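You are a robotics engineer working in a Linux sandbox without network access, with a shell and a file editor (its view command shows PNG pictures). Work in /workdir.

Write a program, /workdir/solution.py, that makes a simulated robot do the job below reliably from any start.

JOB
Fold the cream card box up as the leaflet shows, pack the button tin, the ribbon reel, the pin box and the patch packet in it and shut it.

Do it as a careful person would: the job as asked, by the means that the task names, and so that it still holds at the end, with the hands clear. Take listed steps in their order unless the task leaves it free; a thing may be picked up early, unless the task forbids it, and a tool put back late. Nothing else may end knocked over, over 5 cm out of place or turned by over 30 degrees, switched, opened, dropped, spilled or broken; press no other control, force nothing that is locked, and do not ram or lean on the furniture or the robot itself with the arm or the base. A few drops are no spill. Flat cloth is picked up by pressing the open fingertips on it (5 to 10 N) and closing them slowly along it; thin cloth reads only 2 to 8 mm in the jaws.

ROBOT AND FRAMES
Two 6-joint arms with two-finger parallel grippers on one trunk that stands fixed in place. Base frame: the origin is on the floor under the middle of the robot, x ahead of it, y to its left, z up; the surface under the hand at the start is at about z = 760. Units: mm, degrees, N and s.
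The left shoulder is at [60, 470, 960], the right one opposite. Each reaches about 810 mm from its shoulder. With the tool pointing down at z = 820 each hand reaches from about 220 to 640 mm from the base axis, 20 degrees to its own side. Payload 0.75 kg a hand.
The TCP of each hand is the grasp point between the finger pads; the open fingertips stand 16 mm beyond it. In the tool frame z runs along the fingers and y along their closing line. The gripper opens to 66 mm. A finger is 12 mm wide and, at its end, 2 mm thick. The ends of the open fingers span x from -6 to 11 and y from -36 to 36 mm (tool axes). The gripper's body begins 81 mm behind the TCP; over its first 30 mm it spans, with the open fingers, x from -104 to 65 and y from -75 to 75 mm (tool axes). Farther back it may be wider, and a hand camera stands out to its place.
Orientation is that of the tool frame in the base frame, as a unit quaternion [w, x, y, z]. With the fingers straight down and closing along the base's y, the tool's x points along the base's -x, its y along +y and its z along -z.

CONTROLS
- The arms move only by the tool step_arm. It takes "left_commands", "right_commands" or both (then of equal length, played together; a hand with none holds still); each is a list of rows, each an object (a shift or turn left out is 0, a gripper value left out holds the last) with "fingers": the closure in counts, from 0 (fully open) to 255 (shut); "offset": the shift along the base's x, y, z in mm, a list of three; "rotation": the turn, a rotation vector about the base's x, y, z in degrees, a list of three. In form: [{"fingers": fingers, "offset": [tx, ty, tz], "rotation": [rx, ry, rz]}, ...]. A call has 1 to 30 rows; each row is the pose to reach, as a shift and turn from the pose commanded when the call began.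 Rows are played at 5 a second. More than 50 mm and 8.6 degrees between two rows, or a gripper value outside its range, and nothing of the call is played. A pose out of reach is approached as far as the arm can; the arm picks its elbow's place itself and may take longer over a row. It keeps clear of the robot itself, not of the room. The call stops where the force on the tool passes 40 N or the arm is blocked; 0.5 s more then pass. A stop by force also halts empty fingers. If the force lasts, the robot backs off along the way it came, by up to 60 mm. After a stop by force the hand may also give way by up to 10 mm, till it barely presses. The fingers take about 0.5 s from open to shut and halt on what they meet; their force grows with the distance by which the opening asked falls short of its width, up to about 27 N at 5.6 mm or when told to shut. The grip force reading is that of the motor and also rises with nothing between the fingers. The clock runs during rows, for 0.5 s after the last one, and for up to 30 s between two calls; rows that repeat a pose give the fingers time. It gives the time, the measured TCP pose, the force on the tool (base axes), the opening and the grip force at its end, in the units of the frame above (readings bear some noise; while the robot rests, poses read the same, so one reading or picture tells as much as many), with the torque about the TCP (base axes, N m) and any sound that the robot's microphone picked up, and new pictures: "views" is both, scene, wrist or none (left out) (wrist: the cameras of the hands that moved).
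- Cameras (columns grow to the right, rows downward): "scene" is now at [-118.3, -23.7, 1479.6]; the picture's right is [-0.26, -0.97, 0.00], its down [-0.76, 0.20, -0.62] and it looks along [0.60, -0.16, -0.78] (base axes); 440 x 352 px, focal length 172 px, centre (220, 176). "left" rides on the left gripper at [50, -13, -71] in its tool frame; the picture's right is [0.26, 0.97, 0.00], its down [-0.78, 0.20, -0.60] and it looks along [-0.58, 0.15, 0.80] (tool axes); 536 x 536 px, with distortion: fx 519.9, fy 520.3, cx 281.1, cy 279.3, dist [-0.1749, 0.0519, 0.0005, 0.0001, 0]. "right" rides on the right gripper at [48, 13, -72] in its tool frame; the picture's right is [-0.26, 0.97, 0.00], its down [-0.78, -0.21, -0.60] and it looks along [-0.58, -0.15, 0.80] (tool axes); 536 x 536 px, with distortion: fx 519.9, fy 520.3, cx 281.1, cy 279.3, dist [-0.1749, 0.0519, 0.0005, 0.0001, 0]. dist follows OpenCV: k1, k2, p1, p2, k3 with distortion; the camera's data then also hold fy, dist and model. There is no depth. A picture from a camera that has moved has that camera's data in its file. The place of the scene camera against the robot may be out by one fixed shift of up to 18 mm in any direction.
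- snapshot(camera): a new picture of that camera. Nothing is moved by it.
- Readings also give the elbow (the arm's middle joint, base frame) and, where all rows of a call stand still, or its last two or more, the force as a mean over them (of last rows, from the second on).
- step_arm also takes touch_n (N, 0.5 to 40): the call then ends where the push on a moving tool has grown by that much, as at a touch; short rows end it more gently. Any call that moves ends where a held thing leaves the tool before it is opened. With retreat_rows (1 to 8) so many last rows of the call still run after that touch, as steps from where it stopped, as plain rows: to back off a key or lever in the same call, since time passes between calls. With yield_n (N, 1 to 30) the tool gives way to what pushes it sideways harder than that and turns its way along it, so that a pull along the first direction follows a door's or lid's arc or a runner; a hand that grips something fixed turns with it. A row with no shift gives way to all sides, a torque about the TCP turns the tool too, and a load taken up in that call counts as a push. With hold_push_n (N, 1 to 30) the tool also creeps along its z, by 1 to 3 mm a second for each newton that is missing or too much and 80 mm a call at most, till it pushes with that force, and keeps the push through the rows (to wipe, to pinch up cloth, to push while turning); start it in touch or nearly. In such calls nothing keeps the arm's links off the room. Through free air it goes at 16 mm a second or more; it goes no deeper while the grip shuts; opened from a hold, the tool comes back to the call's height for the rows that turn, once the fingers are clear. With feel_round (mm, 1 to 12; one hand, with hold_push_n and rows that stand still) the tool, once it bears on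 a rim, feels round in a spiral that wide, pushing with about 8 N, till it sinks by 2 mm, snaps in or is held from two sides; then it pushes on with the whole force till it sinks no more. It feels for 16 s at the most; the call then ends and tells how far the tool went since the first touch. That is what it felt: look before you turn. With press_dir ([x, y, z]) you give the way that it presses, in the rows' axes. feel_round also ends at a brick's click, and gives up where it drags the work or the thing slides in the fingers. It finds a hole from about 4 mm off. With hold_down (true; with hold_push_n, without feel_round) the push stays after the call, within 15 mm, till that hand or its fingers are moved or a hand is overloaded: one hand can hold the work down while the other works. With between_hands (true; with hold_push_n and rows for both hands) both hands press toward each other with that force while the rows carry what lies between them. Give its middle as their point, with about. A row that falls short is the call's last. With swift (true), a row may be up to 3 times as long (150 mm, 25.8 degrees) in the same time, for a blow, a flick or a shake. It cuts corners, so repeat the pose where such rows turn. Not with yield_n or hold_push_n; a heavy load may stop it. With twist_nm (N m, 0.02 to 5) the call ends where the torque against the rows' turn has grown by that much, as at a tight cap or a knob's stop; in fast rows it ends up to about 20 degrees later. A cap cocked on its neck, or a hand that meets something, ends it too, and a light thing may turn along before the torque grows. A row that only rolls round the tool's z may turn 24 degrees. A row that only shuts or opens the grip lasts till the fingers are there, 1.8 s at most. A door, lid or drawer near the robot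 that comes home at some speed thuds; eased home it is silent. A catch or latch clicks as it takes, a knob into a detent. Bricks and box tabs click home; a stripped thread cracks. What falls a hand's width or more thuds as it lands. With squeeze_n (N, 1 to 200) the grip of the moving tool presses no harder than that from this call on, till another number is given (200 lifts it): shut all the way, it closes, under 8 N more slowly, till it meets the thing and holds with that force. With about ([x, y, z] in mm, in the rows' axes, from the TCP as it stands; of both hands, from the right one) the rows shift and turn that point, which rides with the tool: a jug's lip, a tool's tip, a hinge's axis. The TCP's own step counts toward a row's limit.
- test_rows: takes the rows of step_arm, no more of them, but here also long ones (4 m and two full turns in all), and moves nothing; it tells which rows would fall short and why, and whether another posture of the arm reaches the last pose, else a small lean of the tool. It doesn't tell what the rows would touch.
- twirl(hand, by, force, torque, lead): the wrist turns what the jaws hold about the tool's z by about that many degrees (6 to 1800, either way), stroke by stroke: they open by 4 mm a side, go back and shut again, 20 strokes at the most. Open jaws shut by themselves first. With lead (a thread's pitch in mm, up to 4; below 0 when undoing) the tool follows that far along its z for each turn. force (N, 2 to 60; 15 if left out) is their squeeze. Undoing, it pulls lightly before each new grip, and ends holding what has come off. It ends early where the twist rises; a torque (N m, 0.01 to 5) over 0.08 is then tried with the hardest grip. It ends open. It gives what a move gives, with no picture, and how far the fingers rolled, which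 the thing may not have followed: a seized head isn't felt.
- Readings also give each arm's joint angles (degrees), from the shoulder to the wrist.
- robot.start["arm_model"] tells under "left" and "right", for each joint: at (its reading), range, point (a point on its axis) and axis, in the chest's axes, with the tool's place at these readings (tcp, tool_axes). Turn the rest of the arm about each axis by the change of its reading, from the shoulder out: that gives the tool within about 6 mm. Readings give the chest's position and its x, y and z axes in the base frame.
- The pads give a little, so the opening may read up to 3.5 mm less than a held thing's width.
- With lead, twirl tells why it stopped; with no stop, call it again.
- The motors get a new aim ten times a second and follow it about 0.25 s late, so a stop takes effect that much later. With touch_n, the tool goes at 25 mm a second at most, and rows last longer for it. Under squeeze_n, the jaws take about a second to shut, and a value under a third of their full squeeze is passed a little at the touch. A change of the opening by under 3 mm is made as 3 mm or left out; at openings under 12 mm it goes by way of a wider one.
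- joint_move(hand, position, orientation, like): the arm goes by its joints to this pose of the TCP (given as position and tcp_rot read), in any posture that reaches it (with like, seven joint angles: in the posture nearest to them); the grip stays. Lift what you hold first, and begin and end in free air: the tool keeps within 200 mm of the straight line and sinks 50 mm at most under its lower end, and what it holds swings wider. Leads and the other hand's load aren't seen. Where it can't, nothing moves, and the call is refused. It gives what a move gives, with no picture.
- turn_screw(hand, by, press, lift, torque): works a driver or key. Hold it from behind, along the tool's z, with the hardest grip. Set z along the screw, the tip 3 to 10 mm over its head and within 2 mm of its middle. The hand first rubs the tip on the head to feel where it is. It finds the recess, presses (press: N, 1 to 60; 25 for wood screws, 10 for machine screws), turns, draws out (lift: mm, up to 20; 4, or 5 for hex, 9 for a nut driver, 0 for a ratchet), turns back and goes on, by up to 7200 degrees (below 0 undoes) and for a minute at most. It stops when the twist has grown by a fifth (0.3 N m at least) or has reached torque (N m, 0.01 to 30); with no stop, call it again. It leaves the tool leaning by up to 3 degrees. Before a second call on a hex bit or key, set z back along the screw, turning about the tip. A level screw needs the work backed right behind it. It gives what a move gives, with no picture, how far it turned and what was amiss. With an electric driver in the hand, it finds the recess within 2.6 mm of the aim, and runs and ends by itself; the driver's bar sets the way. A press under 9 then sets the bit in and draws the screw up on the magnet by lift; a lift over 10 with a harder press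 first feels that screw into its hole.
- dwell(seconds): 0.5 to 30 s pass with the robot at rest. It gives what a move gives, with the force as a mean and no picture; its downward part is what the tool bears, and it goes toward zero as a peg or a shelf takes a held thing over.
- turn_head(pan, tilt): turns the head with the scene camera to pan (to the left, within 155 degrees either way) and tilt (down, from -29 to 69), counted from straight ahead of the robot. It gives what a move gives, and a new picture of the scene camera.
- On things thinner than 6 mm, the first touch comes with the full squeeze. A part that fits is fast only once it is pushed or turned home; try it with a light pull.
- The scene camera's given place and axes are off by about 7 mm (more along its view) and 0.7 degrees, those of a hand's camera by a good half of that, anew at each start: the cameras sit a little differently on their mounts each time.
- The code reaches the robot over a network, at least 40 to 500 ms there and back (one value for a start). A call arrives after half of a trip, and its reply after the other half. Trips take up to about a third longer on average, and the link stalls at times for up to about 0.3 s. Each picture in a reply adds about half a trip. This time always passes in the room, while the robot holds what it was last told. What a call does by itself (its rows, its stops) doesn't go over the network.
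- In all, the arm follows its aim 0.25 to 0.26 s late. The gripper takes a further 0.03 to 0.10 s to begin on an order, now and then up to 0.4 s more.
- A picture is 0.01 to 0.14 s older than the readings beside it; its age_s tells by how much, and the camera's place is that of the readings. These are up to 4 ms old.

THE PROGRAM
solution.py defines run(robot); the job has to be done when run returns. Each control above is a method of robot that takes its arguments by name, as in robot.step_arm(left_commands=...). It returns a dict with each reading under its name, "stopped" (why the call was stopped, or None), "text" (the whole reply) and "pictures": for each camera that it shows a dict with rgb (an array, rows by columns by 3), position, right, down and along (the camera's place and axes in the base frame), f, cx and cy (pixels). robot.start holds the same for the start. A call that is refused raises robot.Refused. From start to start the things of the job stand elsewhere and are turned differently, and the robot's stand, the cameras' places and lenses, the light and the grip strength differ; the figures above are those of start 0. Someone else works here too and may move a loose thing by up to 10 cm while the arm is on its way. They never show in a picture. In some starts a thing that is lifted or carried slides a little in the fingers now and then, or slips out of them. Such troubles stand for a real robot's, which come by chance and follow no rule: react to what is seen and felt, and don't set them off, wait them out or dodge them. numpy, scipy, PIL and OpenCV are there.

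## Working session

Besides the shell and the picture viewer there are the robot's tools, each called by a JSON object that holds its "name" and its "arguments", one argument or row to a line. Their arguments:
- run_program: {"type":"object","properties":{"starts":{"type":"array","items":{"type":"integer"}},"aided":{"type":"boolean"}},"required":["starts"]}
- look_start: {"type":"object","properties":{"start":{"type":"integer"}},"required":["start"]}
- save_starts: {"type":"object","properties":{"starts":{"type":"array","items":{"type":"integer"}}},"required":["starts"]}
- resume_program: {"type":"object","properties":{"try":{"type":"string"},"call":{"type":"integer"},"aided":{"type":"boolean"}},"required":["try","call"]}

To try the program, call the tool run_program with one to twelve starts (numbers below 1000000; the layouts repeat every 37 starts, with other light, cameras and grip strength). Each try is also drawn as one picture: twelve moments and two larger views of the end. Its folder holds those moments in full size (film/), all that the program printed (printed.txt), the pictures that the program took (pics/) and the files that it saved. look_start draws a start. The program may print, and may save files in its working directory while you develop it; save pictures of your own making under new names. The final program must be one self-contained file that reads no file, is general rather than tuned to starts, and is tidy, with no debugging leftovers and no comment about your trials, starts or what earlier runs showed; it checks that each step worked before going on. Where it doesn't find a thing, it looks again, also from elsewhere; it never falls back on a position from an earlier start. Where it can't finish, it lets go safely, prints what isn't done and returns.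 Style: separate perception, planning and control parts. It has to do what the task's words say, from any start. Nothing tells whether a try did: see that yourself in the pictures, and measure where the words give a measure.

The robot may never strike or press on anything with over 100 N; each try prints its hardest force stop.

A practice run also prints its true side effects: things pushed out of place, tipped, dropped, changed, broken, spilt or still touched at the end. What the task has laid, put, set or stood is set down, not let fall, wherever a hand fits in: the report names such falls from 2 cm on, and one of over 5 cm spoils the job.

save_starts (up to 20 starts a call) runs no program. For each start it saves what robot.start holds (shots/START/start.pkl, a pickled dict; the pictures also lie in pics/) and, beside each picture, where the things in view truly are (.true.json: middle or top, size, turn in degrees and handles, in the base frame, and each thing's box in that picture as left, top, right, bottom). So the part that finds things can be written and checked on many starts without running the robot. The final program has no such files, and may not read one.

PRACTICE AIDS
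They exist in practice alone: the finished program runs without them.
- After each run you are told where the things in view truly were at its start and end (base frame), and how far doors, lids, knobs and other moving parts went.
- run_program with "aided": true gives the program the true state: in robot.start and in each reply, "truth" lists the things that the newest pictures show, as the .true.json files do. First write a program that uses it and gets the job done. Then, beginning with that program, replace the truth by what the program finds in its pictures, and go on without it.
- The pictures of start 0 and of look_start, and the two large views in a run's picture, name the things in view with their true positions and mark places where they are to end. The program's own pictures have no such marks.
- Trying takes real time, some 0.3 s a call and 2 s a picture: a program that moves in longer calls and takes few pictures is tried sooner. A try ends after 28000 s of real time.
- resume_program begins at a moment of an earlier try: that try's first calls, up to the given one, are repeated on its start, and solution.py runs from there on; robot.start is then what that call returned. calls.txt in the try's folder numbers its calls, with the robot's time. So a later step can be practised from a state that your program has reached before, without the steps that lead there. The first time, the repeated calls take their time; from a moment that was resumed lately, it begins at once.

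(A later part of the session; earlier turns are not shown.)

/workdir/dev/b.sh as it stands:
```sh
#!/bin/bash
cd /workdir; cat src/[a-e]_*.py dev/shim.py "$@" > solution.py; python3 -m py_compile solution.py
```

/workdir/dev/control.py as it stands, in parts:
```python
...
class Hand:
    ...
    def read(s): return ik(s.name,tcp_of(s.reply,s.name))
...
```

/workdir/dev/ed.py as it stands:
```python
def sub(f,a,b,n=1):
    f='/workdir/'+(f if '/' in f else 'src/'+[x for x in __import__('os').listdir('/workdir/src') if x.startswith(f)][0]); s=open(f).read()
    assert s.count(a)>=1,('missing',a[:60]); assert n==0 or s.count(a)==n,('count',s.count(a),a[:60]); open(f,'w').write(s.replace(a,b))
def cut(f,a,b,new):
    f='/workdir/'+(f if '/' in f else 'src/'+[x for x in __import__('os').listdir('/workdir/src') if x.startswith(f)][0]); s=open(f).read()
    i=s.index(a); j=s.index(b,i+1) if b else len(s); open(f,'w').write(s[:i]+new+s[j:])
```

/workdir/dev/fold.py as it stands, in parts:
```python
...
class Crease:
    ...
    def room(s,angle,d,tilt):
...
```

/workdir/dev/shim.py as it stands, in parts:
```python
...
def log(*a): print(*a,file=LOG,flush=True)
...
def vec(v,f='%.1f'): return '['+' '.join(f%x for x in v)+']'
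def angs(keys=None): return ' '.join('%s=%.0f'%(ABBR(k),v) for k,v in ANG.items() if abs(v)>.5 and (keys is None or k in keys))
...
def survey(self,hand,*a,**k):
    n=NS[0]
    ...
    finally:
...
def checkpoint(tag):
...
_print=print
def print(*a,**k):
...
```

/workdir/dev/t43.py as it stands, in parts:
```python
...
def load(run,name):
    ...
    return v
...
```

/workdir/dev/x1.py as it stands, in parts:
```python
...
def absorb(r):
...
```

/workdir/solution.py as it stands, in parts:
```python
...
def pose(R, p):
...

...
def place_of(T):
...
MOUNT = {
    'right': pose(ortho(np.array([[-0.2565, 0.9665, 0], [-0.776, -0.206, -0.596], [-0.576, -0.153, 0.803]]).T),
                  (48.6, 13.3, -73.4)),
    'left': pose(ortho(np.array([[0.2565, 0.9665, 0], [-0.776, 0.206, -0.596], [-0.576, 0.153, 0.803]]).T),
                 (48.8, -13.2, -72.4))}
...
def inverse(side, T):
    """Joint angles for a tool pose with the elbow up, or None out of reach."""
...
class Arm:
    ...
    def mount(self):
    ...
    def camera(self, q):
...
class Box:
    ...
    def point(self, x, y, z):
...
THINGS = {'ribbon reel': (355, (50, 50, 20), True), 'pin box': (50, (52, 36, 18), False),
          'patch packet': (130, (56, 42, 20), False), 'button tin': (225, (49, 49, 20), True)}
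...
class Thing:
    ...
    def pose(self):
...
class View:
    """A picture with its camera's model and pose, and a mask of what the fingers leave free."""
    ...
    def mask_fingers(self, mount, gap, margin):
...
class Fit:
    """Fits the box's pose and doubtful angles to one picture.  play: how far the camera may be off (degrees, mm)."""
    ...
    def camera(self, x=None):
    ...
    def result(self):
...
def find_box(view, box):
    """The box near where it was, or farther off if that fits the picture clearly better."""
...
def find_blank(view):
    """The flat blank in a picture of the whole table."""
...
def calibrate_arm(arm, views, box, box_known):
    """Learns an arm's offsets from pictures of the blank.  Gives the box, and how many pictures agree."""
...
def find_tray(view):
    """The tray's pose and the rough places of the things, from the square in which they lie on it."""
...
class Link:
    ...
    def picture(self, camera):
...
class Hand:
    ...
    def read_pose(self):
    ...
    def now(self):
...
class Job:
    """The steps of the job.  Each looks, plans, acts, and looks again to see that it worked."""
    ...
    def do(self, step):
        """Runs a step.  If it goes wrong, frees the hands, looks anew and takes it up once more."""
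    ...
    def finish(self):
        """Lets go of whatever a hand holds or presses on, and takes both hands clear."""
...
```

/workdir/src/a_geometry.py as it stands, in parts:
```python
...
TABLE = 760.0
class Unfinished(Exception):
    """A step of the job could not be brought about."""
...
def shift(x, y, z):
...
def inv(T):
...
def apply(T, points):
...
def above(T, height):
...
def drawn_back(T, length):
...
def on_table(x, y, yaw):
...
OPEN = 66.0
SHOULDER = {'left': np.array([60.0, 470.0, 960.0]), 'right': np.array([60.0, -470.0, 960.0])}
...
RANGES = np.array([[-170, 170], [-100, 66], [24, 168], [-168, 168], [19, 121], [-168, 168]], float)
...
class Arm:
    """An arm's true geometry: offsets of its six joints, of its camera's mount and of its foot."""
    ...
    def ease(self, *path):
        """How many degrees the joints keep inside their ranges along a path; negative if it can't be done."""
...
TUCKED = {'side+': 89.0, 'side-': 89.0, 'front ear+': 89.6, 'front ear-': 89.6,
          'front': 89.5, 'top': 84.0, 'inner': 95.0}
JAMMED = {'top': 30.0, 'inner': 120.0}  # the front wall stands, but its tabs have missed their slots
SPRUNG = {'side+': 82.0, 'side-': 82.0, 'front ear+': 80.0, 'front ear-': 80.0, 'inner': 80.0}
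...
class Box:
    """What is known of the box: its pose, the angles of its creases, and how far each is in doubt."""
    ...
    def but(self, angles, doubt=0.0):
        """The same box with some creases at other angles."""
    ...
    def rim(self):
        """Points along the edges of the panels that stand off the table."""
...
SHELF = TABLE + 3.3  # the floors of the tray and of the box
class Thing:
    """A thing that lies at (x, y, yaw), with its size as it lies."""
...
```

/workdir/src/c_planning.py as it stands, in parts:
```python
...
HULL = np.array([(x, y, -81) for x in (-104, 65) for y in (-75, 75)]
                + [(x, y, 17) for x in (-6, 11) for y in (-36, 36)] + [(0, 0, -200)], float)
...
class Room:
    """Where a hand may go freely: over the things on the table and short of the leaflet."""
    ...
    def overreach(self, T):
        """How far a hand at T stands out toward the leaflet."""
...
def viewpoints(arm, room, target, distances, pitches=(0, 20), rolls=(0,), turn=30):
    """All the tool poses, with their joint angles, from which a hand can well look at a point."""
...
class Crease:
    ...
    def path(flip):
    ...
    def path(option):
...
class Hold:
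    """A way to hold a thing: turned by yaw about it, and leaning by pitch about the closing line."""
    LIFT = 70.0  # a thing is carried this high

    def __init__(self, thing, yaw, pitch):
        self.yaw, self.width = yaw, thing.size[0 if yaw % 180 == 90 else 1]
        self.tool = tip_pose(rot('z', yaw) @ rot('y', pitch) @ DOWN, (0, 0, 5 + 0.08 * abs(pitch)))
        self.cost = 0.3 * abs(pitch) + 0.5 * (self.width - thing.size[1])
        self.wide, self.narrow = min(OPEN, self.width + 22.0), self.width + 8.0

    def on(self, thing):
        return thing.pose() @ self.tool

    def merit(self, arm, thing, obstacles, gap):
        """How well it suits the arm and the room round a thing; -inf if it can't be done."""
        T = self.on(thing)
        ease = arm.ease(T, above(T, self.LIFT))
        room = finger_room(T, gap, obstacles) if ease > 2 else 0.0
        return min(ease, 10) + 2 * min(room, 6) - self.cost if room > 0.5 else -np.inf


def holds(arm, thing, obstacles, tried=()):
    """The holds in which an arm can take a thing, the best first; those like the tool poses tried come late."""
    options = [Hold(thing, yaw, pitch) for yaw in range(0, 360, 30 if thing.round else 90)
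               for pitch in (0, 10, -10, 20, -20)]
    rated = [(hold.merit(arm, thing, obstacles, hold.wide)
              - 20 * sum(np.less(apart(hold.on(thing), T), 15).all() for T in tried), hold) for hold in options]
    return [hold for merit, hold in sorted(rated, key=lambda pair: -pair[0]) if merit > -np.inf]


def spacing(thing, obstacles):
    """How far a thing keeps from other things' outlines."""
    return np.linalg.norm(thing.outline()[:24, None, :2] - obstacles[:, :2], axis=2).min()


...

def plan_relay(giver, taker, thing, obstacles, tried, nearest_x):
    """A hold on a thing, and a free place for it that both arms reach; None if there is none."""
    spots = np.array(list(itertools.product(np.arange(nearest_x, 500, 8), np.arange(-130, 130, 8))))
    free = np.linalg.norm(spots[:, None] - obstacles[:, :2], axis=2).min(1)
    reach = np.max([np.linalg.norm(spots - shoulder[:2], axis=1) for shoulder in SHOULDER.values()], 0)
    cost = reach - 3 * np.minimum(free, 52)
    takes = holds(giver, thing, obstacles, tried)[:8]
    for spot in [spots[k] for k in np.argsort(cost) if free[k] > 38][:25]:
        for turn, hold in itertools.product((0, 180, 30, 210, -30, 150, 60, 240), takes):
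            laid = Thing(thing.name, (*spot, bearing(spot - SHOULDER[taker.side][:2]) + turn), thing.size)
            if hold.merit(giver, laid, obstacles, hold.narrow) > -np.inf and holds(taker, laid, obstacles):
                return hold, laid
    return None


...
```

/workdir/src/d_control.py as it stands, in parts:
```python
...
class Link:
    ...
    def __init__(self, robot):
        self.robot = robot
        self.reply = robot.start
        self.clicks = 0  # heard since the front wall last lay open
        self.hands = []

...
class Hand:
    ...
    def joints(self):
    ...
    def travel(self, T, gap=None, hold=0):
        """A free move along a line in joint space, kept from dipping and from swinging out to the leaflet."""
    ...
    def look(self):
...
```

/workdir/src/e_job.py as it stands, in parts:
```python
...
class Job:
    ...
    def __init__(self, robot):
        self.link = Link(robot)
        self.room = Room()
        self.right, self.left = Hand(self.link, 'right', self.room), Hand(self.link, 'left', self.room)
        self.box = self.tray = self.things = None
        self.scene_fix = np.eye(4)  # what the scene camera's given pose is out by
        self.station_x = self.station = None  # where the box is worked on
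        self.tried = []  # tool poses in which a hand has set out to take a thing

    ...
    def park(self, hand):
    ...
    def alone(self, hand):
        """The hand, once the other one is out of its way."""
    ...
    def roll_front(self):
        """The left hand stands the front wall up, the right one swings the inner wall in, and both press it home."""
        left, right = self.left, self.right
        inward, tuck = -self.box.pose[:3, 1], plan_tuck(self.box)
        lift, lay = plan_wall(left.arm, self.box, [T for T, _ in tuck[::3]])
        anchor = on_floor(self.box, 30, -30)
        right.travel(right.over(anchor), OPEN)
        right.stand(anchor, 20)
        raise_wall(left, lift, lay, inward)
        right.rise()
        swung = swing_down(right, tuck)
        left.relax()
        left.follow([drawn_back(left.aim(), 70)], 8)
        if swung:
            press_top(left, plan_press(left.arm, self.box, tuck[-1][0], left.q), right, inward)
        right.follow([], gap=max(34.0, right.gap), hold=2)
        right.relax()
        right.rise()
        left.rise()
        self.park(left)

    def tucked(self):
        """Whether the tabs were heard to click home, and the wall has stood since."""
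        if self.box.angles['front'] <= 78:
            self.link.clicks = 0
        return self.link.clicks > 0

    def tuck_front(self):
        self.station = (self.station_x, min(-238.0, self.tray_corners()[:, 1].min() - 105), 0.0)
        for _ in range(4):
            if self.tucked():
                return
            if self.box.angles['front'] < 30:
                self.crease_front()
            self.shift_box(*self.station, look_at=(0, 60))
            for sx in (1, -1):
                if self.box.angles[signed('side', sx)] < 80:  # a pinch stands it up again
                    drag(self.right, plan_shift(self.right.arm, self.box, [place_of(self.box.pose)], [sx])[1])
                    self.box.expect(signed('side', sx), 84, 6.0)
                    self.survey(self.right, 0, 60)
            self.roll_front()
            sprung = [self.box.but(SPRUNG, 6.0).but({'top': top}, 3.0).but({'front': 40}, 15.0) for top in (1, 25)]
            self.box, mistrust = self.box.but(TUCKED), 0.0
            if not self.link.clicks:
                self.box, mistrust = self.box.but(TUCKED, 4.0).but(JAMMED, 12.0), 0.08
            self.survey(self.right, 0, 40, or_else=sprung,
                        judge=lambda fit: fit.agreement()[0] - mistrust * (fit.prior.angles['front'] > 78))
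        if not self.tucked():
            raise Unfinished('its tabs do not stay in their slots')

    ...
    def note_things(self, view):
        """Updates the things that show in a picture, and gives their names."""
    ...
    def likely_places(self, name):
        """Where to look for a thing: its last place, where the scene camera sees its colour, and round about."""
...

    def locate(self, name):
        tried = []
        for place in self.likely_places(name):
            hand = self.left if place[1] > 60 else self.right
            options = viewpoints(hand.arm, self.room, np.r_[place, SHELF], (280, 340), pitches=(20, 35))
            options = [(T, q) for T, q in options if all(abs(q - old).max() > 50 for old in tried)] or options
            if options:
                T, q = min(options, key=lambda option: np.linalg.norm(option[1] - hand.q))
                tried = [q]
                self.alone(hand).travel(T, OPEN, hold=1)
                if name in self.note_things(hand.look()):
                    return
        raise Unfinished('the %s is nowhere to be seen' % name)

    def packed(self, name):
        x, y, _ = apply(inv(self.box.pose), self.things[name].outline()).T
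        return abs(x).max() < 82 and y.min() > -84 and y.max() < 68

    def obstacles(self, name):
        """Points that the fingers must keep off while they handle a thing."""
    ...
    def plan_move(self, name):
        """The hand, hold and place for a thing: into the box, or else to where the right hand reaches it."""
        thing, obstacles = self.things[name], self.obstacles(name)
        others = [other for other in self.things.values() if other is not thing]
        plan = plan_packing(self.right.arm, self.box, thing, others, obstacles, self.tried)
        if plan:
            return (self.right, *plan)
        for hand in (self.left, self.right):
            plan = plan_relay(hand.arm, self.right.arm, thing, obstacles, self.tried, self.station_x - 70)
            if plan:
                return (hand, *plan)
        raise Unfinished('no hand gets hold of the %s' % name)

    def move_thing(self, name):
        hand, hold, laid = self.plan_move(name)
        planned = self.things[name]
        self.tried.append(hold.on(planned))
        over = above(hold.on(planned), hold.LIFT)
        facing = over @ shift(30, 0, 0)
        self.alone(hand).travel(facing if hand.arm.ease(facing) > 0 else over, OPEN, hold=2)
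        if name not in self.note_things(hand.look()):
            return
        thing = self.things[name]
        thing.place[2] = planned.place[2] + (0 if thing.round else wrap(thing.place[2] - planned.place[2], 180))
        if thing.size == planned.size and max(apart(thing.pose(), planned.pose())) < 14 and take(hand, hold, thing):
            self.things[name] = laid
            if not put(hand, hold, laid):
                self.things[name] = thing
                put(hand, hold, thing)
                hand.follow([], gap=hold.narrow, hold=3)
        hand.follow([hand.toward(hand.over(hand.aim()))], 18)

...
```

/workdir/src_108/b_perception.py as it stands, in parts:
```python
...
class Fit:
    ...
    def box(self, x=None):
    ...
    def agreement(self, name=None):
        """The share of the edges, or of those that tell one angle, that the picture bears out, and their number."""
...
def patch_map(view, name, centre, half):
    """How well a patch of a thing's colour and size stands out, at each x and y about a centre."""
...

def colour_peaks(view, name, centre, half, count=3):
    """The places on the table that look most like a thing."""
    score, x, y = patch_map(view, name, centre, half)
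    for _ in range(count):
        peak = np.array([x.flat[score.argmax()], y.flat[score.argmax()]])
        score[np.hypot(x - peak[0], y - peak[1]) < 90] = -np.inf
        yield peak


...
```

```bash
cd /workdir; cp -r src src_114; cat > dev/p2.py <<'E'
from ed import *
# tuck: clicks are never thrown away on the word of one picture
sub('d_',"self.clicks = 0  # heard since the front wall last lay open","self.clicks = 0  # heard since they were last set to zero")
sub('e_',"""        self.tried = []  #""","""        self.clicked = False  # whether the front wall's tabs have been heard to go home
        self.tried = []  #""")
sub('e_','''        """The left hand stands the front wall up, the right one swings the inner wall in, and both press it home."""
        left, right = self.left, self.right
''','''        """The left hand stands the front wall up, the right one swings the inner wall in, and both press it home.

        Gives the number of tabs that were heard to click.
        """
        left, right = self.left, self.right
        self.link.clicks = 0
''')
cut('e_',"""        self.park(left)

    def tucked""","    def tuck_front",'''        self.park(left)
        return min(self.link.clicks, 2)

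    def survey_front(self, clicks):
        """A tucked wall and a sprung one can look much alike, so what was heard counts too."""
        self.clicked = self.clicked or clicks > 0
        trust = (0.0 if self.clicked else -0.08, 0.05, 0.14)[clicks]
        sprung = [self.box.but(SPRUNG, 6.0).but({'top': top}, 3.0).but({'front': 40}, 15.0) for top in (1, 25)]
        self.box = self.box.but(TUCKED) if self.clicked else self.box.but(TUCKED, 4.0).but(JAMMED, 12.0)
        self.survey(self.right, 0, 40, or_else=sprung,
                    judge=lambda fit: fit.agreement()[0] + trust * (fit.prior.angles['front'] > 78))

    def tucked(self):
        return self.clicked and self.box.angles['front'] > 78

''')
cut('e_',"            self.roll_front()\n","        if not self.tucked():","            self.survey_front(self.roll_front())\n")

# packing: a close look that shows the whole thing
sub('c_','''def spacing(thing''','''def plan_sight(arm, hold, thing):
    """A pose on the way to a hold, from which the hand's camera sees the whole thing."""
    T = hold.on(thing)
    over = above(T, hold.LIFT)
    options = [over @ shift(30, 0, 0)] + [T @ shift(x, 0, -hold.LIFT - 15) for x in (30, 15, 0)]
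    return next((option for option in options if arm.ease(option) > 0), over)


def spacing(thing''')
sub('e_','''        over = above(hold.on(planned), hold.LIFT)
        facing = over @ shift(30, 0, 0)
        self.alone(hand).travel(facing if hand.arm.ease(facing) > 0 else over, OPEN, hold=2)
''','''        self.alone(hand).travel(plan_sight(hand.arm, hold, planned), OPEN, hold=2)
''')
E
cd dev; python3 p2.py; cd ..; diff -r src src_114 | grep -c '^[<>]'; sed -n 120,175p dev/shim.py; cat dev/r.py; grep -n "def tip_pose" -A5 src/*.py; grep -n "^HULL" -B1 -A2 src/c_planning.py; grep -n "^TIP\|^DOWN\|^OPEN\|^SHOULDER\|^TABLE" src/*.py
```

```text
44
    j=JOB[0]; t=j.link.call('dwell',seconds=.5)['time_s']
    pickle.dump(dict(tag=tag,t=t,n=NS[0],ANG=ANG,TRUE=TRUE,job={k:plain(v) for k,v in vars(j).items() if k!='link'}),open('ck_%s.pkl'%tag,'wb')); log('CK',tag,t,angs())
_print=print
def print(*a,**k):
    _print(*a,**k)
    if 'file' not in k and str(a[0]).startswith(('Starting','The ')): log('RETRY',now(),*a,[(f.name,f.lineno) for f in traceback.extract_tb(sys.exc_info()[2])][1:])
import sys
def run(robot):
    job=JOB[0]=Job(robot); absorb(robot.start); steps=[s for _,s in job.steps()]; names=[s.__name__ for s in steps]; first=0
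    if robot.start['time_s']>0:
        import glob
        for f in sorted(glob.glob('/workdir/runs/*/ck_*.pkl'),reverse=True):
            d=pickle.load(open(f,'rb'))
            if isinstance(d,dict) and abs(d['t']-robot.start['time_s'])<.051 and np.linalg.norm(forward('right',d['job']['right'][1]['q'])[:3,3]-robot.start['right_position'])<25: break
        else: raise SystemExit('no checkpoint')
        vars(job).update({k:unplain(v,job.link) for k,v in d['job'].items()}); ANG.update(d['ANG']); TRUE.update(d['TRUE']); NS[0]=d['n']; job.left.room=job.right.room=job.room; job.link.hands=[job.left,job.right]; log('RESUME',f)
        job.things={n:t if isinstance(t,Thing) else Thing(n,(*t,place_of(job.tray)[2])) for n,t in job.things.items()}
        if job.box.angles['front']>80 and job.box.doubt.get('front',0)>0: job.box=job.box.but(TUCKED)
        first=names.index(d['tag'])+1 if d['tag'] in names else len(names); OPT['from']=d['tag']
    try:
        if 'setup' in globals(): setup(job)
        for s in steps[first:]:
            if OPT.get('before')==s.__name__: break
            job.do(s); checkpoint(s.__name__)
        if 'extra' in globals(): extra(job)
    except Exception as e:
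        log('FAIL',repr(e),[(f.name,f.lineno) for f in traceback.extract_tb(e.__traceback__)][1:]); print('FAIL',e)
    if 'extra' not in globals(): job.finish()
    log('END',now(),angs())
import sys,glob
for run in sorted(glob.glob('/workdir/runs/'+sys.argv[1]+'*')):
    calls={l.split()[1]:l.split()[0] for l in open(run+'/calls.txt') if 'dwell' in l}
    print(run.split('/')[-1],' '.join('%s:%s'%(l.split()[1],calls.get('%.1f'%float(l.split()[2]),'?')) for l in open(run+'/log.txt') if l.startswith('CK')))
src/a_geometry.py:203:def tip_pose(R, point, y=0.0, x=0.0):
src/a_geometry.py-204-    """The tool pose that has the place (x, y) in the plane of the fingertips at a point."""
src/a_geometry.py-205-    return pose(R, np.asarray(point, float) - R @ (TIP + (x, y, 0)))
src/a_geometry.py-206-
src/a_geometry.py-207-
src/a_geometry.py-208-class Arm:
6-
7:HULL = np.array([(x, y, -81) for x in (-104, 65) for y in (-75, 75)]
8-                + [(x, y, 17) for x in (-6, 11) for y in (-36, 36)] + [(0, 0, -200)], float)
9-NEAREST_X = 256.0  # nearer than this, a hand that works on the table comes close to the robot's trunk
src/a_geometry.py:14:TABLE = 760.0
src/a_geometry.py:134:DOWN = np.diag([-1.0, 1.0, -1.0])
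src/a_geometry.py:135:TIP = np.array([2.9, 0.0, 16.7])  # midway between the fingertips, in the tool frame
src/a_geometry.py:136:OPEN = 66.0
src/a_geometry.py:137:SHOULDER = {'left': np.array([60.0, 470.0, 960.0]), 'right': np.array([60.0, -470.0, 960.0])}
```

```bash
cd /workdir; cat > dev/p2.py <<'E'
from ed import *
cut('c_','def plan_sight','def spacing(thing','''def plan_sight(arm, hold, thing):
    """A pose on the way to a hold, from which the hand's camera sees the whole thing."""
    T = hold.on(thing)
    over = above(T, hold.LIFT)
    aside = [T @ shift(x, 0, 0) for x in (30, 15, 0)]
    options = [drawn_back(start, (start[2, 3] - over[2, 3]) / T[2, 2]) for start in aside]
    return next((option for option in options if arm.ease(option) > 0), over)


''')
sub('c_','''def holds(arm, thing, obstacles, tried=()):''','''def holds(arm, thing, obstacles, tried=(), pitches=Hold.UPRIGHT):''')
sub('c_','''    options = [Hold(thing, yaw, pitch) for yaw in range(0, 360, 30 if thing.round else 90)
               for pitch in (0, 10, -10, 20, -20)]
''','''    options = [Hold(thing, yaw, pitch) for yaw in range(0, 360, 30 if thing.round else 90) for pitch in pitches]
''')
sub('c_','''    LIFT = 70.0  # a thing is carried this high
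''','''    LIFT = 70.0  # a thing is carried this high
    UPRIGHT, ASLANT = (0, 10, -10, 20, -20), (30, 36, 42)  # the second are for things that lie far off
''')
sub('c_','def plan_relay(giver, taker, thing, obstacles, tried, nearest_x):','def plan_relay(giver, taker, thing, obstacles, tried, nearest_x, pitches):')
sub('c_','takes = holds(giver, thing, obstacles, tried)[:8]','takes = holds(giver, thing, obstacles, tried, pitches)[:8]')
sub('e_','''        for hand in (self.left, self.right):
            plan = plan_relay(hand.arm, self.right.arm, thing, obstacles, self.tried, self.station_x - 70)
''','''        for pitches, hand in itertools.product((Hold.UPRIGHT, Hold.ASLANT), (self.left, self.right)):
            plan = plan_relay(hand.arm, self.right.arm, thing, obstacles, self.tried, self.station_x - 70, pitches)
''')
cut('b_','def colour_peaks','    for _ in range(count):\n        peak','''def colour_peaks(view, name, centre, half, count=4):
    """The places within the arms' reach that look most like a thing."""
    score, x, y = patch_map(view, name, centre, half)
    reach = np.min([np.hypot(x - shoulder[0], y - shoulder[1]) for shoulder in SHOULDER.values()], 0)
    score[(reach > 740) | (x < 240)] = -np.inf
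''')
cut('e_','    def locate(self, name):','    def packed','''    def sights(self, place):
        """A hand and its viewpoints of a place on the table: from above if it can be, else from aslant."""
        hands = (self.left, self.right) if place[1] > 60 else (self.right, self.left)
        for (distances, pitches), hand in itertools.product((((280, 340), (20, 35)), ((330, 400), (0, -15))), hands):
            options = viewpoints(hand.arm, self.room, np.r_[place, SHELF], distances, pitches)
            if options:
                break
        return hand, options

    def locate(self, name):
        tried = []
        for place in self.likely_places(name):
            hand, options = self.sights(place)
            options = [(T, q) for T, q in options if all(abs(q - old).max() > 50 for old in tried)] or options
            if options:
                T, q = min(options, key=lambda option: np.linalg.norm(option[1] - hand.q))
                tried = [q]
                self.alone(hand).travel(T, OPEN, hold=1)
                if name in self.note_things(hand.look()):
                    return
        raise Unfinished('the %s is nowhere to be seen' % name)

''')
E
cd dev; python3 p2.py; cd ..; cat src/[a-e]_*.py > dev/plain_115.py; grep -n "def drawn_back" -A3 src/*.py; grep -n "^MOUNT" -A6 src/a_geometry.py; grep -n "MOUNT" src/*.py; sed -n 372,416p src/b_perception.py
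cat > dev/t50.py <<'E'
import sys; sys.path.insert(0,'/workdir/dev')
from plain_115 import *
import time
L,R=Arm('left'),Arm('right'); room=Room()
box=Box(on_table(400,-215,-4)).but(TUCKED); tray=on_table(400,90,30)
edge=np.linspace(-92,92,30); rim=[p for t in edge for s in(-92,92) for p in((t,s,12),(s,t,12))]
obst=np.vstack([box.rim(),apply(tray,rim)])
for p in((677,115),(620,60),(640,200),(600,-60),(560,0),(528,30),(600,20)):
    t=Thing('button tin',(*p,0)); t0=time.time()
    print(p,'views',[(len(viewpoints(a,room,np.r_[p,SHELF],(280,340),(20,35))),len(viewpoints(a,room,np.r_[p,SHELF],(330,400),(0,-15)))) for a in(L,R)])
    for pit in (Hold.UPRIGHT,Hold.ASLANT,(-30,-36,-42)):
      for a in(L,R):
        plan=plan_relay(a,R,t,obst,[],330,pit)
        if plan:
            h,laid=plan; T=h.on(t); S=plan_sight(a,h,t)
            print('   ',a.side,pit,h.yaw,'cost %.0f'%h.cost,'laid',laid.place.round(),'x',T[:3,0].round(2),'hull z %.0f'%(apply(T,HULL[:4])[:,2].min()-TABLE),'sight',(inv(T)@S)[:3,3].round(),'over %.0f'%room.overreach(T))
    print('    %.1fs'%(time.time()-t0))
E
python3 dev/t50.py
```

```text
src/a_geometry.py:110:def drawn_back(T, length):
src/a_geometry.py-111-    return T @ shift(0, 0, -length)
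src/a_geometry.py-112-
src/a_geometry.py-113-
146:MOUNT = {
147-    'right': pose(ortho(np.array([[-0.2565, 0.9665, 0], [-0.776, -0.206, -0.596], [-0.576, -0.153, 0.803]]).T),
148-                  (48.6, 13.3, -73.4)),
149-    'left': pose(ortho(np.array([[0.2565, 0.9665, 0], [-0.776, 0.206, -0.596], [-0.576, 0.153, 0.803]]).T),
150-                 (48.8, -13.2, -72.4))}
151-
152-
src/a_geometry.py:146:MOUNT = {
src/a_geometry.py:220:        return MOUNT[self.side] @ twist(self.offsets[6:12])
def adjust_arm(arm, fits, box, box_known):
    """Sets the arm's offsets, and the box's pose unless it is known, so that the fitted pictures agree."""
    start = place_of(box.pose)
    points = [fit.edges.placed(fit.box().angles) for fit in fits]
    # Where the other arm has told the box's pose, this arm's foot takes up that arm's error.
    spread = np.r_[OFFSET_SPREAD, (12, 12, 1, 0.01, 0.01, 0.01) if box_known else (1, 1, 1, 30, 30, 5)]

    def misfits(x):
        arm.offsets = x[:18]
        for fit, placed in zip(fits, points):
            to_camera = inv(arm.camera(fit.view.joints)) @ on_table(*x[18:])
            yield ((fit.view.pixels(apply(to_camera, placed)) - fit.edges.found) * fit.edges.normals).sum(1)

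    def residuals(x):
        priors = (x - np.r_[np.zeros(18), start]) / spread
        return np.concatenate([priors] + [misfit * 10 / np.sqrt(len(misfit)) for misfit in misfits(x)])

    x = least_squares(residuals, np.r_[arm.offsets, start], x_scale=np.r_[OFFSET_SPREAD, 1, 1, 1, 3, 3, 1]).x
    angles = {name: float(np.median([fit.box().angles[name] for fit in fits])) for name in box.angles}
    return Box(on_table(*x[18:]), angles, box.doubt), [np.sqrt(np.mean(misfit ** 2)) for misfit in misfits(x)]


def fit_blank(arm, view, box, rough):
    """The blank in a picture by a camera whose pose is roughly or fairly well known; None if unclear."""
    view.pose = arm.camera(view.joints)
    search = (72, 10, 4.0, 4.0) if rough else (15, 3, 3.0, 3.0)
    box = Box(box.pose, box.angles, {name: 6.0 for name in HINGES if rough and box.angles[name] > 20})
    box.pose = search_place(view, box, *search)
    fit = Fit(view, box, play=(3.0, 10.0) if rough else (1.0, 4.0))
    share, due = fit.agreement()
    return fit if share > (0.7 if any(box.angles.values()) else 0.85) and due > 70 else None


def calibrate_arm(arm, views, box, box_known):
    """Learns an arm's offsets from pictures of the blank.  Gives the box, and how many pictures agree."""
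    fits = []
    for rough in (True, False, False):
        fits = [fit for fit in (fit_blank(arm, view, box, rough) for view in views) if fit]
        while fits:
            box, errors = adjust_arm(arm, fits, box, box_known)
            if max(errors) < 1.8:
                break
            fits.pop(int(np.argmax(errors)))
    return box, len(fits)

(677, 115) views [(0, 7), (0, 1)]
    left (-30, -36, -42) 330 cost 13 laid [386.  38.  57.] x [-0.64  0.37 -0.67] hull z 43 sight [  0.   0. -94.] over 147
    0.1s
(620, 60) views [(0, 9), (0, 4)]
    left (30, 36, 42) 120 cost 13 laid [386.  38.  57.] x [ 0.37 -0.64  0.67] hull z 13 sight [ 30.   0. -67.] over 100
    left (-30, -36, -42) 330 cost 11 laid [386.  38.  57.] x [-0.7   0.4  -0.59] hull z 54 sight [  30.    0. -108.] over 94
    0.1s
(640, 200) views [(0, 10), (0, 0)]
    left (0, 10, -10, 20, -20) 330 cost 6 laid [386.  38.  57.] x [-0.81  0.47 -0.34] hull z 80 sight [ 30.   0. -85.] over 151
    left (30, 36, 42) 120 cost 9 laid [386.  38.  57.] x [ 0.43 -0.75  0.5 ] hull z 42 sight [ 30.   0. -64.] over 126
    left (-30, -36, -42) 300 cost 9 laid [386.  38.  57.] x [-0.43  0.75 -0.5 ] hull z 64 sight [ 30.   0. -98.] over 140
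    0.2s
(600, -60) views [(0, 4), (0, 10)]
    right (-30, -36, -42) 30 cost 11 laid [386.  38.  57.] x [-0.7  -0.4  -0.59] hull z 54 sight [  30.    0. -108.] over 74
    0.1s
(560, 0) views [(0, 13), (0, 13)]
    left (30, 36, 42) 150 cost 11 laid [386.  38.  57.] x [ 0.7  -0.4   0.59] hull z 27 sight [ 30.   0. -65.] over 30
    left (-30, -36, -42) 330 cost 11 laid [386.  38.  57.] x [-0.7   0.4  -0.59] hull z 54 sight [  30.    0. -108.] over 34
    right (-30, -36, -42) 30 cost 11 laid [386.  38.  57.] x [-0.7  -0.4  -0.59] hull z 54 sight [  30.   -0. -108.] over 34
    0.2s
(528, 30) views [(3, 14), (1, 11)]
    left (0, 10, -10, 20, -20) 120 cost 6 laid [386.  38.  57.] x [ 0.47 -0.81  0.34] hull z 65 sight [ 30.   0. -64.] over 25
    left (30, 36, 42) 120 cost 9 laid [386.  38.  57.] x [ 0.43 -0.75  0.5 ] hull z 42 sight [ 30.   0. -64.] over 14
    right (30, 36, 42) 210 cost 9 laid [386.  38.  57.] x [0.75 0.43 0.5 ] hull z 42 sight [ 30.   0. -64.] over 0
    left (-30, -36, -42) 300 cost 9 laid [386.  38.  57.] x [-0.43  0.75 -0.5 ] hull z 64 sight [ 30.  -0. -98.] over 28
    right (-30, -36, -42) 30 cost 11 laid [386.  38.  57.] x [-0.7  -0.4  -0.59] hull z 54 sight [  30.   -0. -108.] over 2
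    0.2s
(600, 20) views [(0, 9), (0, 4)]
    left (30, 36, 42) 150 cost 11 laid [386.  38.  57.] x [ 0.7  -0.4   0.59] hull z 27 sight [ 30.   0. -65.] over 70
    left (-30, -36, -42) 330 cost 13 laid [386.  38.  57.] x [-0.64  0.37 -0.67] hull z 43 sight [  15.   -0. -108.] over 70
    0.1s
```

```bash
cd /workdir; python3 - <<'E'
import sys; sys.path.insert(0,'dev')
from ed import *
sub('c_','(30, 36, 42)  # the second are for things that lie far off','(-30, -36, -42)  # the latter for things that lie far off')
E
cat > dev/x3.py <<'E'

import json, glob
RUN='/workdir/runs/114_start38/pics/'
def stored(name,mount=None,arm=None):
    d=json.load(open(RUN+name+'.json')); d['rgb']=cv2.imread(RUN+name+'.png')[...,::-1]; v=View(d)
    if arm:
        v.joints=inverse(arm.side,v.pose@inv(mount)); v.pose=arm.camera(v.joints); v.mask_fingers(arm.mount(),OPEN,7 if arm.calibrated else 32)
    return v
def rebuild(R,L,mounts):
    view=stored('000_scene'); blank=find_blank(view); box=blank.box()
    box,n=calibrate_arm(R,[stored('%03d_right'%k,mounts['right'],R) for k in (6,9,11,14,16,20,24,27,30,32)],box,False); R.calibrated=True
    fix=box.pose@inv(blank.box().pose); view.pose=fix@view.pose; tray,places=find_tray(view)
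    corners=apply(tray,[(x,y,0) for x in(-95,95) for y in(-95,95)])
    sx=float(np.clip(min(corners[:,0].min(),*(box.point(-147,y,0)[0] for y in(146,-146)))+110,388,410))
    v=stored('192_right',mounts['right'],R)
    f=max((find_box(v,Box(on_table(sx,min(-245.,corners[:,1].min()-230),0),box.angles,box.doubt).but({s:84},6.)) for s in('side+','side-')),key=Fit.merit)
    b2,m=calibrate_arm(L,[stored('%03d_left'%k,mounts['left'],L) for k in (197,199,201,203,205,208,210,213,215,217)],f.result(),True); L.calibrated=True
    _print('rebuilt',n,m,f.agreement(),R.offsets[:6],L.offsets[:6])
    return box,fix,tray,places,sx,corners
def run(robot):
    job=JOB[0]=Job(robot); absorb(robot.start)
    mounts={h.side:inv(h.read_pose())@View(job.link.picture(h.side)).pose for h in (job.right,job.left)}
    box,job.scene_fix,job.tray,places,job.station_x,corners=rebuild(job.right.arm,job.left.arm,mounts)
    job.room.leaflet_x=max(job.room.leaflet_x,box.pose[0,3]+155); job.room.height=160.
    job.things={n:Thing(n,(*places[n],place_of(job.tray)[2])) for n in THINGS}
    job.station=(job.station_x,min(-215.,corners[:,1].min()-110),-4.)
    job.box=Box(on_table(*job.station)).but(TUCKED).but({'back':22,'lid':4,'flap':48,'wing+':95,'wing-':95,'back ear+':90,'back ear-':90},8.)
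    try:
        job.survey(job.right); checkpoint('raise_lid')
        for s in (job.pack,):
            job.do(s); checkpoint(s.__name__)
    except Exception as e:
        log('FAIL',repr(e),[(f.name,f.lineno) for f in traceback.extract_tb(e.__traceback__)][1:]); print('FAIL',e)
    job.finish(); log('END',now(),angs())
E
dev/b.sh dev/x3.py; mkdir -p /tmp/w; cd /tmp/w; cp /workdir/solution.py sol.py; python3 -c "
from sol import *
import sol,time
t=time.time(); rebuild(Arm('right'),Arm('left'),MOUNT); sol._print(time.time()-t)"
```

```text
rebuilt 10 10 (np.float64(0.9542535676312579), np.float64(119.0)) [ 0.  -0.5 -0.1  1.2  1.8  0.8] [ 0.6  0.  -0.8 -0.9  0.  -0.4]
20.585942029953003
```

{"name": "resume_program", "arguments": {
  "try": "114_start38",
  "call": 948,
  "aided": true
}}

```text
start 38: the program ran to its end; ended at 2240 s after 192 calls; force stops 2, the hardest at 40 N; side effects: none; picture: runs/115_start38/film.png
truly, at the start (base frame, mm): cream card box middle [403.0, -307.0, 761.0], turned -177.0 degrees; button tin middle [297.0, 69.0, 774.0], turned 67.0 degrees; cream card box inside top [403.0, -309.0, 763.0], turned -177.0 degrees; ribbon reel middle [409.0, 115.0, 774.0], turned 67.0 degrees; pin box middle [330.0, 149.0, 773.0], turned 67.0 degrees; patch packet middle [376.0, 36.0, 774.0], turned 67.0 degrees; wooden tray middle [353.0, 92.0, 766.0], turned 67.0 degrees; cream card box right side middle [281.0, -314.0, 761.0], turned to 0.0 degrees (shut 90.0, open 0.0); cream card box right front ear middle [275.0, -197.0, 761.0], turned to -0.0 degrees (shut 90.0, open 0.0); cream card box front wall middle [397.0, -190.0, 761.0], turned to -0.0 degrees (shut 90.0, open 0.0); cream card box wall top middle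 [395.0, -161.0, 761.0], turned to 0.0 degrees (shut 90.0, open 0.0); cream card box inner wall middle [394.0, -133.0, 761.0], turned to 0.0 degrees (shut 90.0, open 0.0); cream card box right back ear middle [288.0, -430.0, 761.0], turned to 0.0 degrees (shut 90.0, open 0.0); cream card box back wall middle [409.0, -424.0, 761.0], turned to -0.0 degrees (shut 90.0, open 0.0); cream card box left side middle [525.0, -301.0, 761.0], turned to -0.0 degrees (shut 90.0, open 0.0); cream card box left front ear middle [519.0, -183.0, 761.0], turned to -0.0 degrees (shut 90.0, open 0.0)
truly, at the end (base frame, mm): cream card box middle [399.0, -211.0, 761.0], turned 177.0 degrees; button tin middle [677.0, 115.0, 784.0], turned 88.0 degrees; cream card box inside top [399.0, -213.0, 763.0], turned 177.0 degrees; ribbon reel middle [365.0, -180.0, 773.0], turned 129.0 degrees; pin box middle [429.0, -247.0, 772.0], turned 86.0 degrees; patch packet middle [360.0, -246.0, 773.0], turned 87.0 degrees; cream card box lid flap middle [382.0, -508.0, 882.0], turned to 49.7 degrees (shut 90.0, open 0.0); cream card box right lid wing middle [297.0, -414.0, 842.0], turned to 97.3 degrees (shut 90.0, open 0.0); cream card box lid middle [386.0, -425.0, 823.0], turned to -0.7 degrees (shut 90.0, open 0.0); cream card box left lid wing middle [475.0, -425.0, 842.0], turned to 99.5 degrees (shut 90.0, open 0.0); blue shorts middle [319.0, 391.0, 791.0], its own corners (two of the hem, then the upper outer ends) [[270.0, 407.0, 761.0], [312.0, 291.0, 761.0], [353.0, 340.0, 761.0], [350.0, 385.0, 761.0]], the middle of its top edge [412.0, 421.0, 765.0], 26% lying open; red t-shirt middle [536.0, 400.0, 792.0], its own corners (two of the hem, then the upper outer ends) [[457.0, 396.0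, 761.0], [529.0, 404.0, 761.0], [585.0, 302.0, 761.0], [481.0, 477.0, 761.0]], the middle of its top edge [620.0, 378.0, 765.0], 20% lying open; cream card box back wall middle [392.0, -325.0, 773.0], turned to 26.9 degrees (shut 90.0, open 0.0); wooden tray middle [353.0, 92.0, 766.0], turned 67.0 degrees; cream card box right side middle [302.0, -205.0, 787.0], turned to 89.8 degrees (shut 90.0, open 0.0); cream card box left side middle [495.0, -217.0, 787.0], turned to 89.9 degrees (shut 90.0, open 0.0)
truly, parts that move: cream card box right side turns from 90 (shut) to 0 (open) degrees: 0 at the start, 0 to 134.4 on the way, 89.8 at the end; cream card box right front ear turns from 90 (shut) to 0 (open) degrees: -0 at the start, -1.2 to 149.3 on the way, 89.6 at the end; cream card box front wall turns from 90 (shut) to 0 (open) degrees: -0 at the start, -0.5 to 92.5 on the way, 89.5 at the end; cream card box wall top turns from 90 (shut) to 0 (open) degrees: 0 at the start, 0 to 82.4 on the way, 80.8 at the end; cream card box inner wall turns from 90 (shut) to 0 (open) degrees: 0 at the start, 0 to 149 on the way, 98.3 at the end; cream card box right back ear turns from 90 (shut) to 0 (open) degrees: 0 at the start, -1.2 to 166.2 on the way, 90.4 at the end; cream card box back wall turns from 90 (shut) to 0 (open) degrees: -0 at the start, -1.8 to 27.2 on the way, 26.9 at the end; cream card box left side turns from 90 (shut) to 0 (open) degrees: -0 at the start, -0 to 141.4 on the way, 89.9 at the end
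rebuilt 10 10 (np.float64(0.9538660576813095), np.float64(118.0)) [ 0.  -0.5 -0.1  1.2  1.8  0.8] [ 0.6  0.  -0.8 -0.9  0.  -0.3]
Starting a step again: no hand gets hold of the button tin.
FAIL no hand gets hold of the button tin
```

```bash
cd /workdir; cat runs/115_start38/log.txt | cut -c1-220
```

```text
 t1906 r v1 [390 -205 -3] [-8 6 0] 0.54/353 be+=91(-5 0.7) back=27(-9 0.8) w+=0(+95 0.0) flap=0(+48 0.0)
CK raise_lid 1919.4 s-=90 be-=90 w-=97 back=27 fe-=90 top=81 inner=98 lid=-1 front=90 be+=91 s+=90
 t1926 things v2 box[319 151 67][-11 2]
 t1930 things v3 reel[400 118 2][-9 3] box[319 151 67][-11 2]
 t1938 things v4 tin[677 115 5][0 -0]
RETRY 1938.1 Starting a step again: no hand gets hold of the button tin. [('pack', 2240), ('move_thing', 2211), ('plan_move', 2208)]
 t1949 r v5 [390 -207 -3] [-8 4 -0] 0.59/342 
 t1962 things v6 packet[369 41 67][-9 2]
 t1969 things v7 packet[368 41 67][-10 2]
  take patch packet r 0 c3 True g40.5/13
  put [353 -245 87] True g50.5
 t2010 things v8 packet[353 -244 87][-7 2]
 t2012 r v9 [391 -205 -3] [-8 6 0] 0.67/348 
 t2022 things v10 reel[397 118 -3][-12 3] box[319 151 67][-11 2]
 t2028 things v11 box[319 151 68][-11 2]
  take pin box l 0 c0 True g35.0/11
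  put [318 -50 58] True g44.0
 t2071 things v12 box[318 -52 57][-8 -0]
 t2076 things v13 reel[398 116 4][-11 1] box[316 -51 59][-10 1]
  take pin box r 0 c0 True g34.9/13
  put [424 -247 87] True g43.9
 t2115 things v14 box[422 -244 87][-7 3]
 t2117 r v15 [391 -207 -3] [-8 4 -0] 0.66/347 
 t2127 things v16 reel[401 117 -8][-8 2]
 t2131 things v17 reel[403 119 7][-6 4]
  take ribbon reel l 0 c0 True g48.8/13
  put [318 -50 58] True g57.8
 t2180 things v18 reel[319 -55 2][-8 2]
 t2183 things v19 reel[319 -53 2][-8 4]
  take ribbon reel r 90 c0 True g48.6/13
  put [358 -177 -3] True g58.7
 t2220 things v20 reel[358 -175 8][-7 5] packet[353 -243 87][-7 3]
 t2222 r v21 [391 -205 -3] [-8 6 0] 0.74/348 
 t2232 things v22 tin[680 115 5][3 0]
FAIL Unfinished('no hand gets hold of the button tin') [('do', 1886), ('pack', 2240), ('move_thing', 2211), ('plan_move', 2208)]
END 2240.2 s-=90 be-=90 w-=97 back=27 fe-=90 top=81 inner=98 lid=-1 front=90 be+=91 s+=90 flap=50 w+=100 fe+=90
```

```bash
cd /workdir; cat src/[a-e]_*.py > dev/plain_115.py; cat > dev/t51.py <<'E'
import sys,pickle; sys.path.insert(0,'/workdir/dev')
from plain_115 import *
d=pickle.load(open('/workdir/runs/115_start38/ck_raise_lid.pkl','rb'))['job']
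L,R=Arm('left'),Arm('right'); L.offsets=d['left'][1]['arm'][1]['offsets']; R.offsets=d['right'][1]['arm'][1]['offsets']
box=Box(on_table(390,-205,-3)).but(TUCKED); tray=d['tray']
edge=np.linspace(-92,92,30); rim=[p for t in edge for s in(-92,92) for p in((t,s,12),(s,t,12))]
obst=np.vstack([box.rim(),apply(tray,rim)])
t=Thing('button tin',(680,115,5))
for p in(-30,-36,-42,-48,-54):
    r=[(round(L.ease(h.on(t)),1),round(L.ease(above(h.on(t),70)),1),h.yaw) for h in (Hold(t,y,p) for y in range(0,360,30))]
    plan=plan_relay(L,R,t,obst,[],d['station_x']-70,(p,))
    print(p,max(r,key=lambda a:min(a[:2])),plan and (plan[1].place.round(),(inv(plan[0].on(t))@plan_sight(L,plan[0],t))[:3,3].round(),apply(plan[0].on(t),HULL[:4])[:,2].min()-TABLE))
E
python3 dev/t51.py
```

```text
-30 (-999.0, -999.0, 0) None
-36 (-999.0, -999.0, 0) None
-42 (-0.8, 5.5, 330) None
-48 (0.3, 7.1, 330) None
-54 (-1.5, 6.3, 300) None
```

```bash
cd /workdir; cat >> dev/t51.py <<'E'
for p in(-42,-48):
  for y in (300,315,322,330,345):
    h=Hold(t,y,p); q=L.joints(h.on(t))
    print(p,y,None if q is None else (q.round(),round(L.ease(h.on(t)),1)))
print(RANGES.T)
E
python3 dev/t51.py | tail -13
```

```text
-54 (-1.5, 6.3, 300) None
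-42 300 (array([-24.,  77.,  20., -26.,  50.,  43.]), -10.7)
-42 315 (array([-27.,  68.,  38., -14.,  34.,  23.]), -1.8)
-42 322 (array([-29.,  67.,  40.,  -4.,  32.,   9.]), -0.7)
-42 330 (array([-31.,  67.,  40.,   8.,  32., -10.]), -0.8)
-42 345 (array([-34.,  71.,  32.,  26.,  41., -37.]), -5.0)
-48 300 (array([-23.,  70.,  37., -39.,  38.,  57.]), -3.8)
-48 315 (array([-27.,  64.,  49., -26.,  23.,  34.]), 1.8)
-48 322 (array([-29.,  63.,  50.,  -9.,  19.,  13.]), 0.1)
-48 330 (array([-31.,  63.,  50.,  14.,  19., -16.]), 0.3)
-48 345 (array([-35.,  67.,  44.,  39.,  30., -50.]), -0.6)
[[-170. -100.   24. -168.   19. -168.]
 [ 170.   66.  168.  168.  121.  168.]]
```

```bash
cd /workdir; python3 - <<'E'
import sys; sys.path.insert(0,'dev')
from ed import *
sub('c_','(-30, -36, -42)  #','(-30, -38, -46)  #')
sub('c_','range(0, 360, 30 if thing.round else 90) for pitch in pitches]','range(0, 360, step) for pitch in pitches]')
sub('c_','''    options = [Hold(thing, yaw, pitch) for yaw''','''    step = 90 if not thing.round else 30 if pitches == Hold.UPRIGHT else 10
    options = [Hold(thing, yaw, pitch) for yaw''')
E
cat src/[a-e]_*.py > dev/plain_115.py; cat >> dev/t51.py <<'E'
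for x in (674,677,680):
    t=Thing('button tin',(x,115,5)); plan=plan_relay(L,R,t,obst,[],d['station_x']-70,Hold.ASLANT)
    print(x,plan and (plan[0].yaw,plan[0].cost,plan[1].place.round(),(inv(plan[0].on(t))@plan_sight(L,plan[0],t))[:3,3].round(),apply(plan[0].on(t),HULL[:4])[:,2].min()-TABLE))
E
python3 dev/t51.py | tail -3
python3 - <<'E'
s=open('/workdir/dev/x3.py').read()
s=s.replace("""        for s in (job.pack,):
            job.do(s); checkpoint(s.__name__)
""","""        job.things['button tin'].place[:2]=(672,115); n='button tin'
        for _ in range(3):
            job.locate(n); log('  at',vec(job.things[n].place))
            if job.things[n].place[0]<500: break
            job.move_thing(n)
""")
open('/workdir/dev/x3.py','w').write(s)
E
dev/b.sh dev/x3.py
```

```text
674 (320, 13.799999999999999, array([318., -50., 268.]), array([-50.,   0., -49.]), np.float64(35.17712119281373))
677 (330, 13.799999999999999, array([318., -50., 268.]), array([-50.,   0., -49.]), np.float64(35.17712119281373))
680 None
```

```bash
cd /workdir; python3 - <<'E'
import sys; sys.path.insert(0,'dev')
from ed import *
sub('c_','(-30, -38, -46)  #','(-30, -36, -42)  #')
sub('c_','range(0, 360, step) for pitch in pitches]','range(0, 360, 30 if thing.round else 90) for pitch in pitches]')
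sub('c_','''    step = 90 if not thing.round else 30 if pitches == Hold.UPRIGHT else 10
''','')
s=open('/workdir/dev/x3.py').read()
i=s.index("        job.things['button tin'].place"); j=s.index("    except Exception")
s=s[:i]+"""        normal=job.plan_move
        def aslant(name):
            for pit in ((-42,),Hold.ASLANT):
                for h in (job.left,job.right):
                    p=plan_relay(h.arm,job.right.arm,job.things[name],job.obstacles(name),job.tried,job.station_x-70,pit)
                    if p: return (h,*p)
            log('  no aslant plan'); return normal(name)
        job.plan_move=aslant
        for n in ('ribbon reel','patch packet'):
            job.locate(n); job.move_thing(n); job.locate(n)
"""+s[j:]
open('/workdir/dev/x3.py','w').write(s)
E
cat src/[a-e]_*.py > dev/plain_115.py; dev/b.sh dev/x3.py
```

```text
(no output)
```

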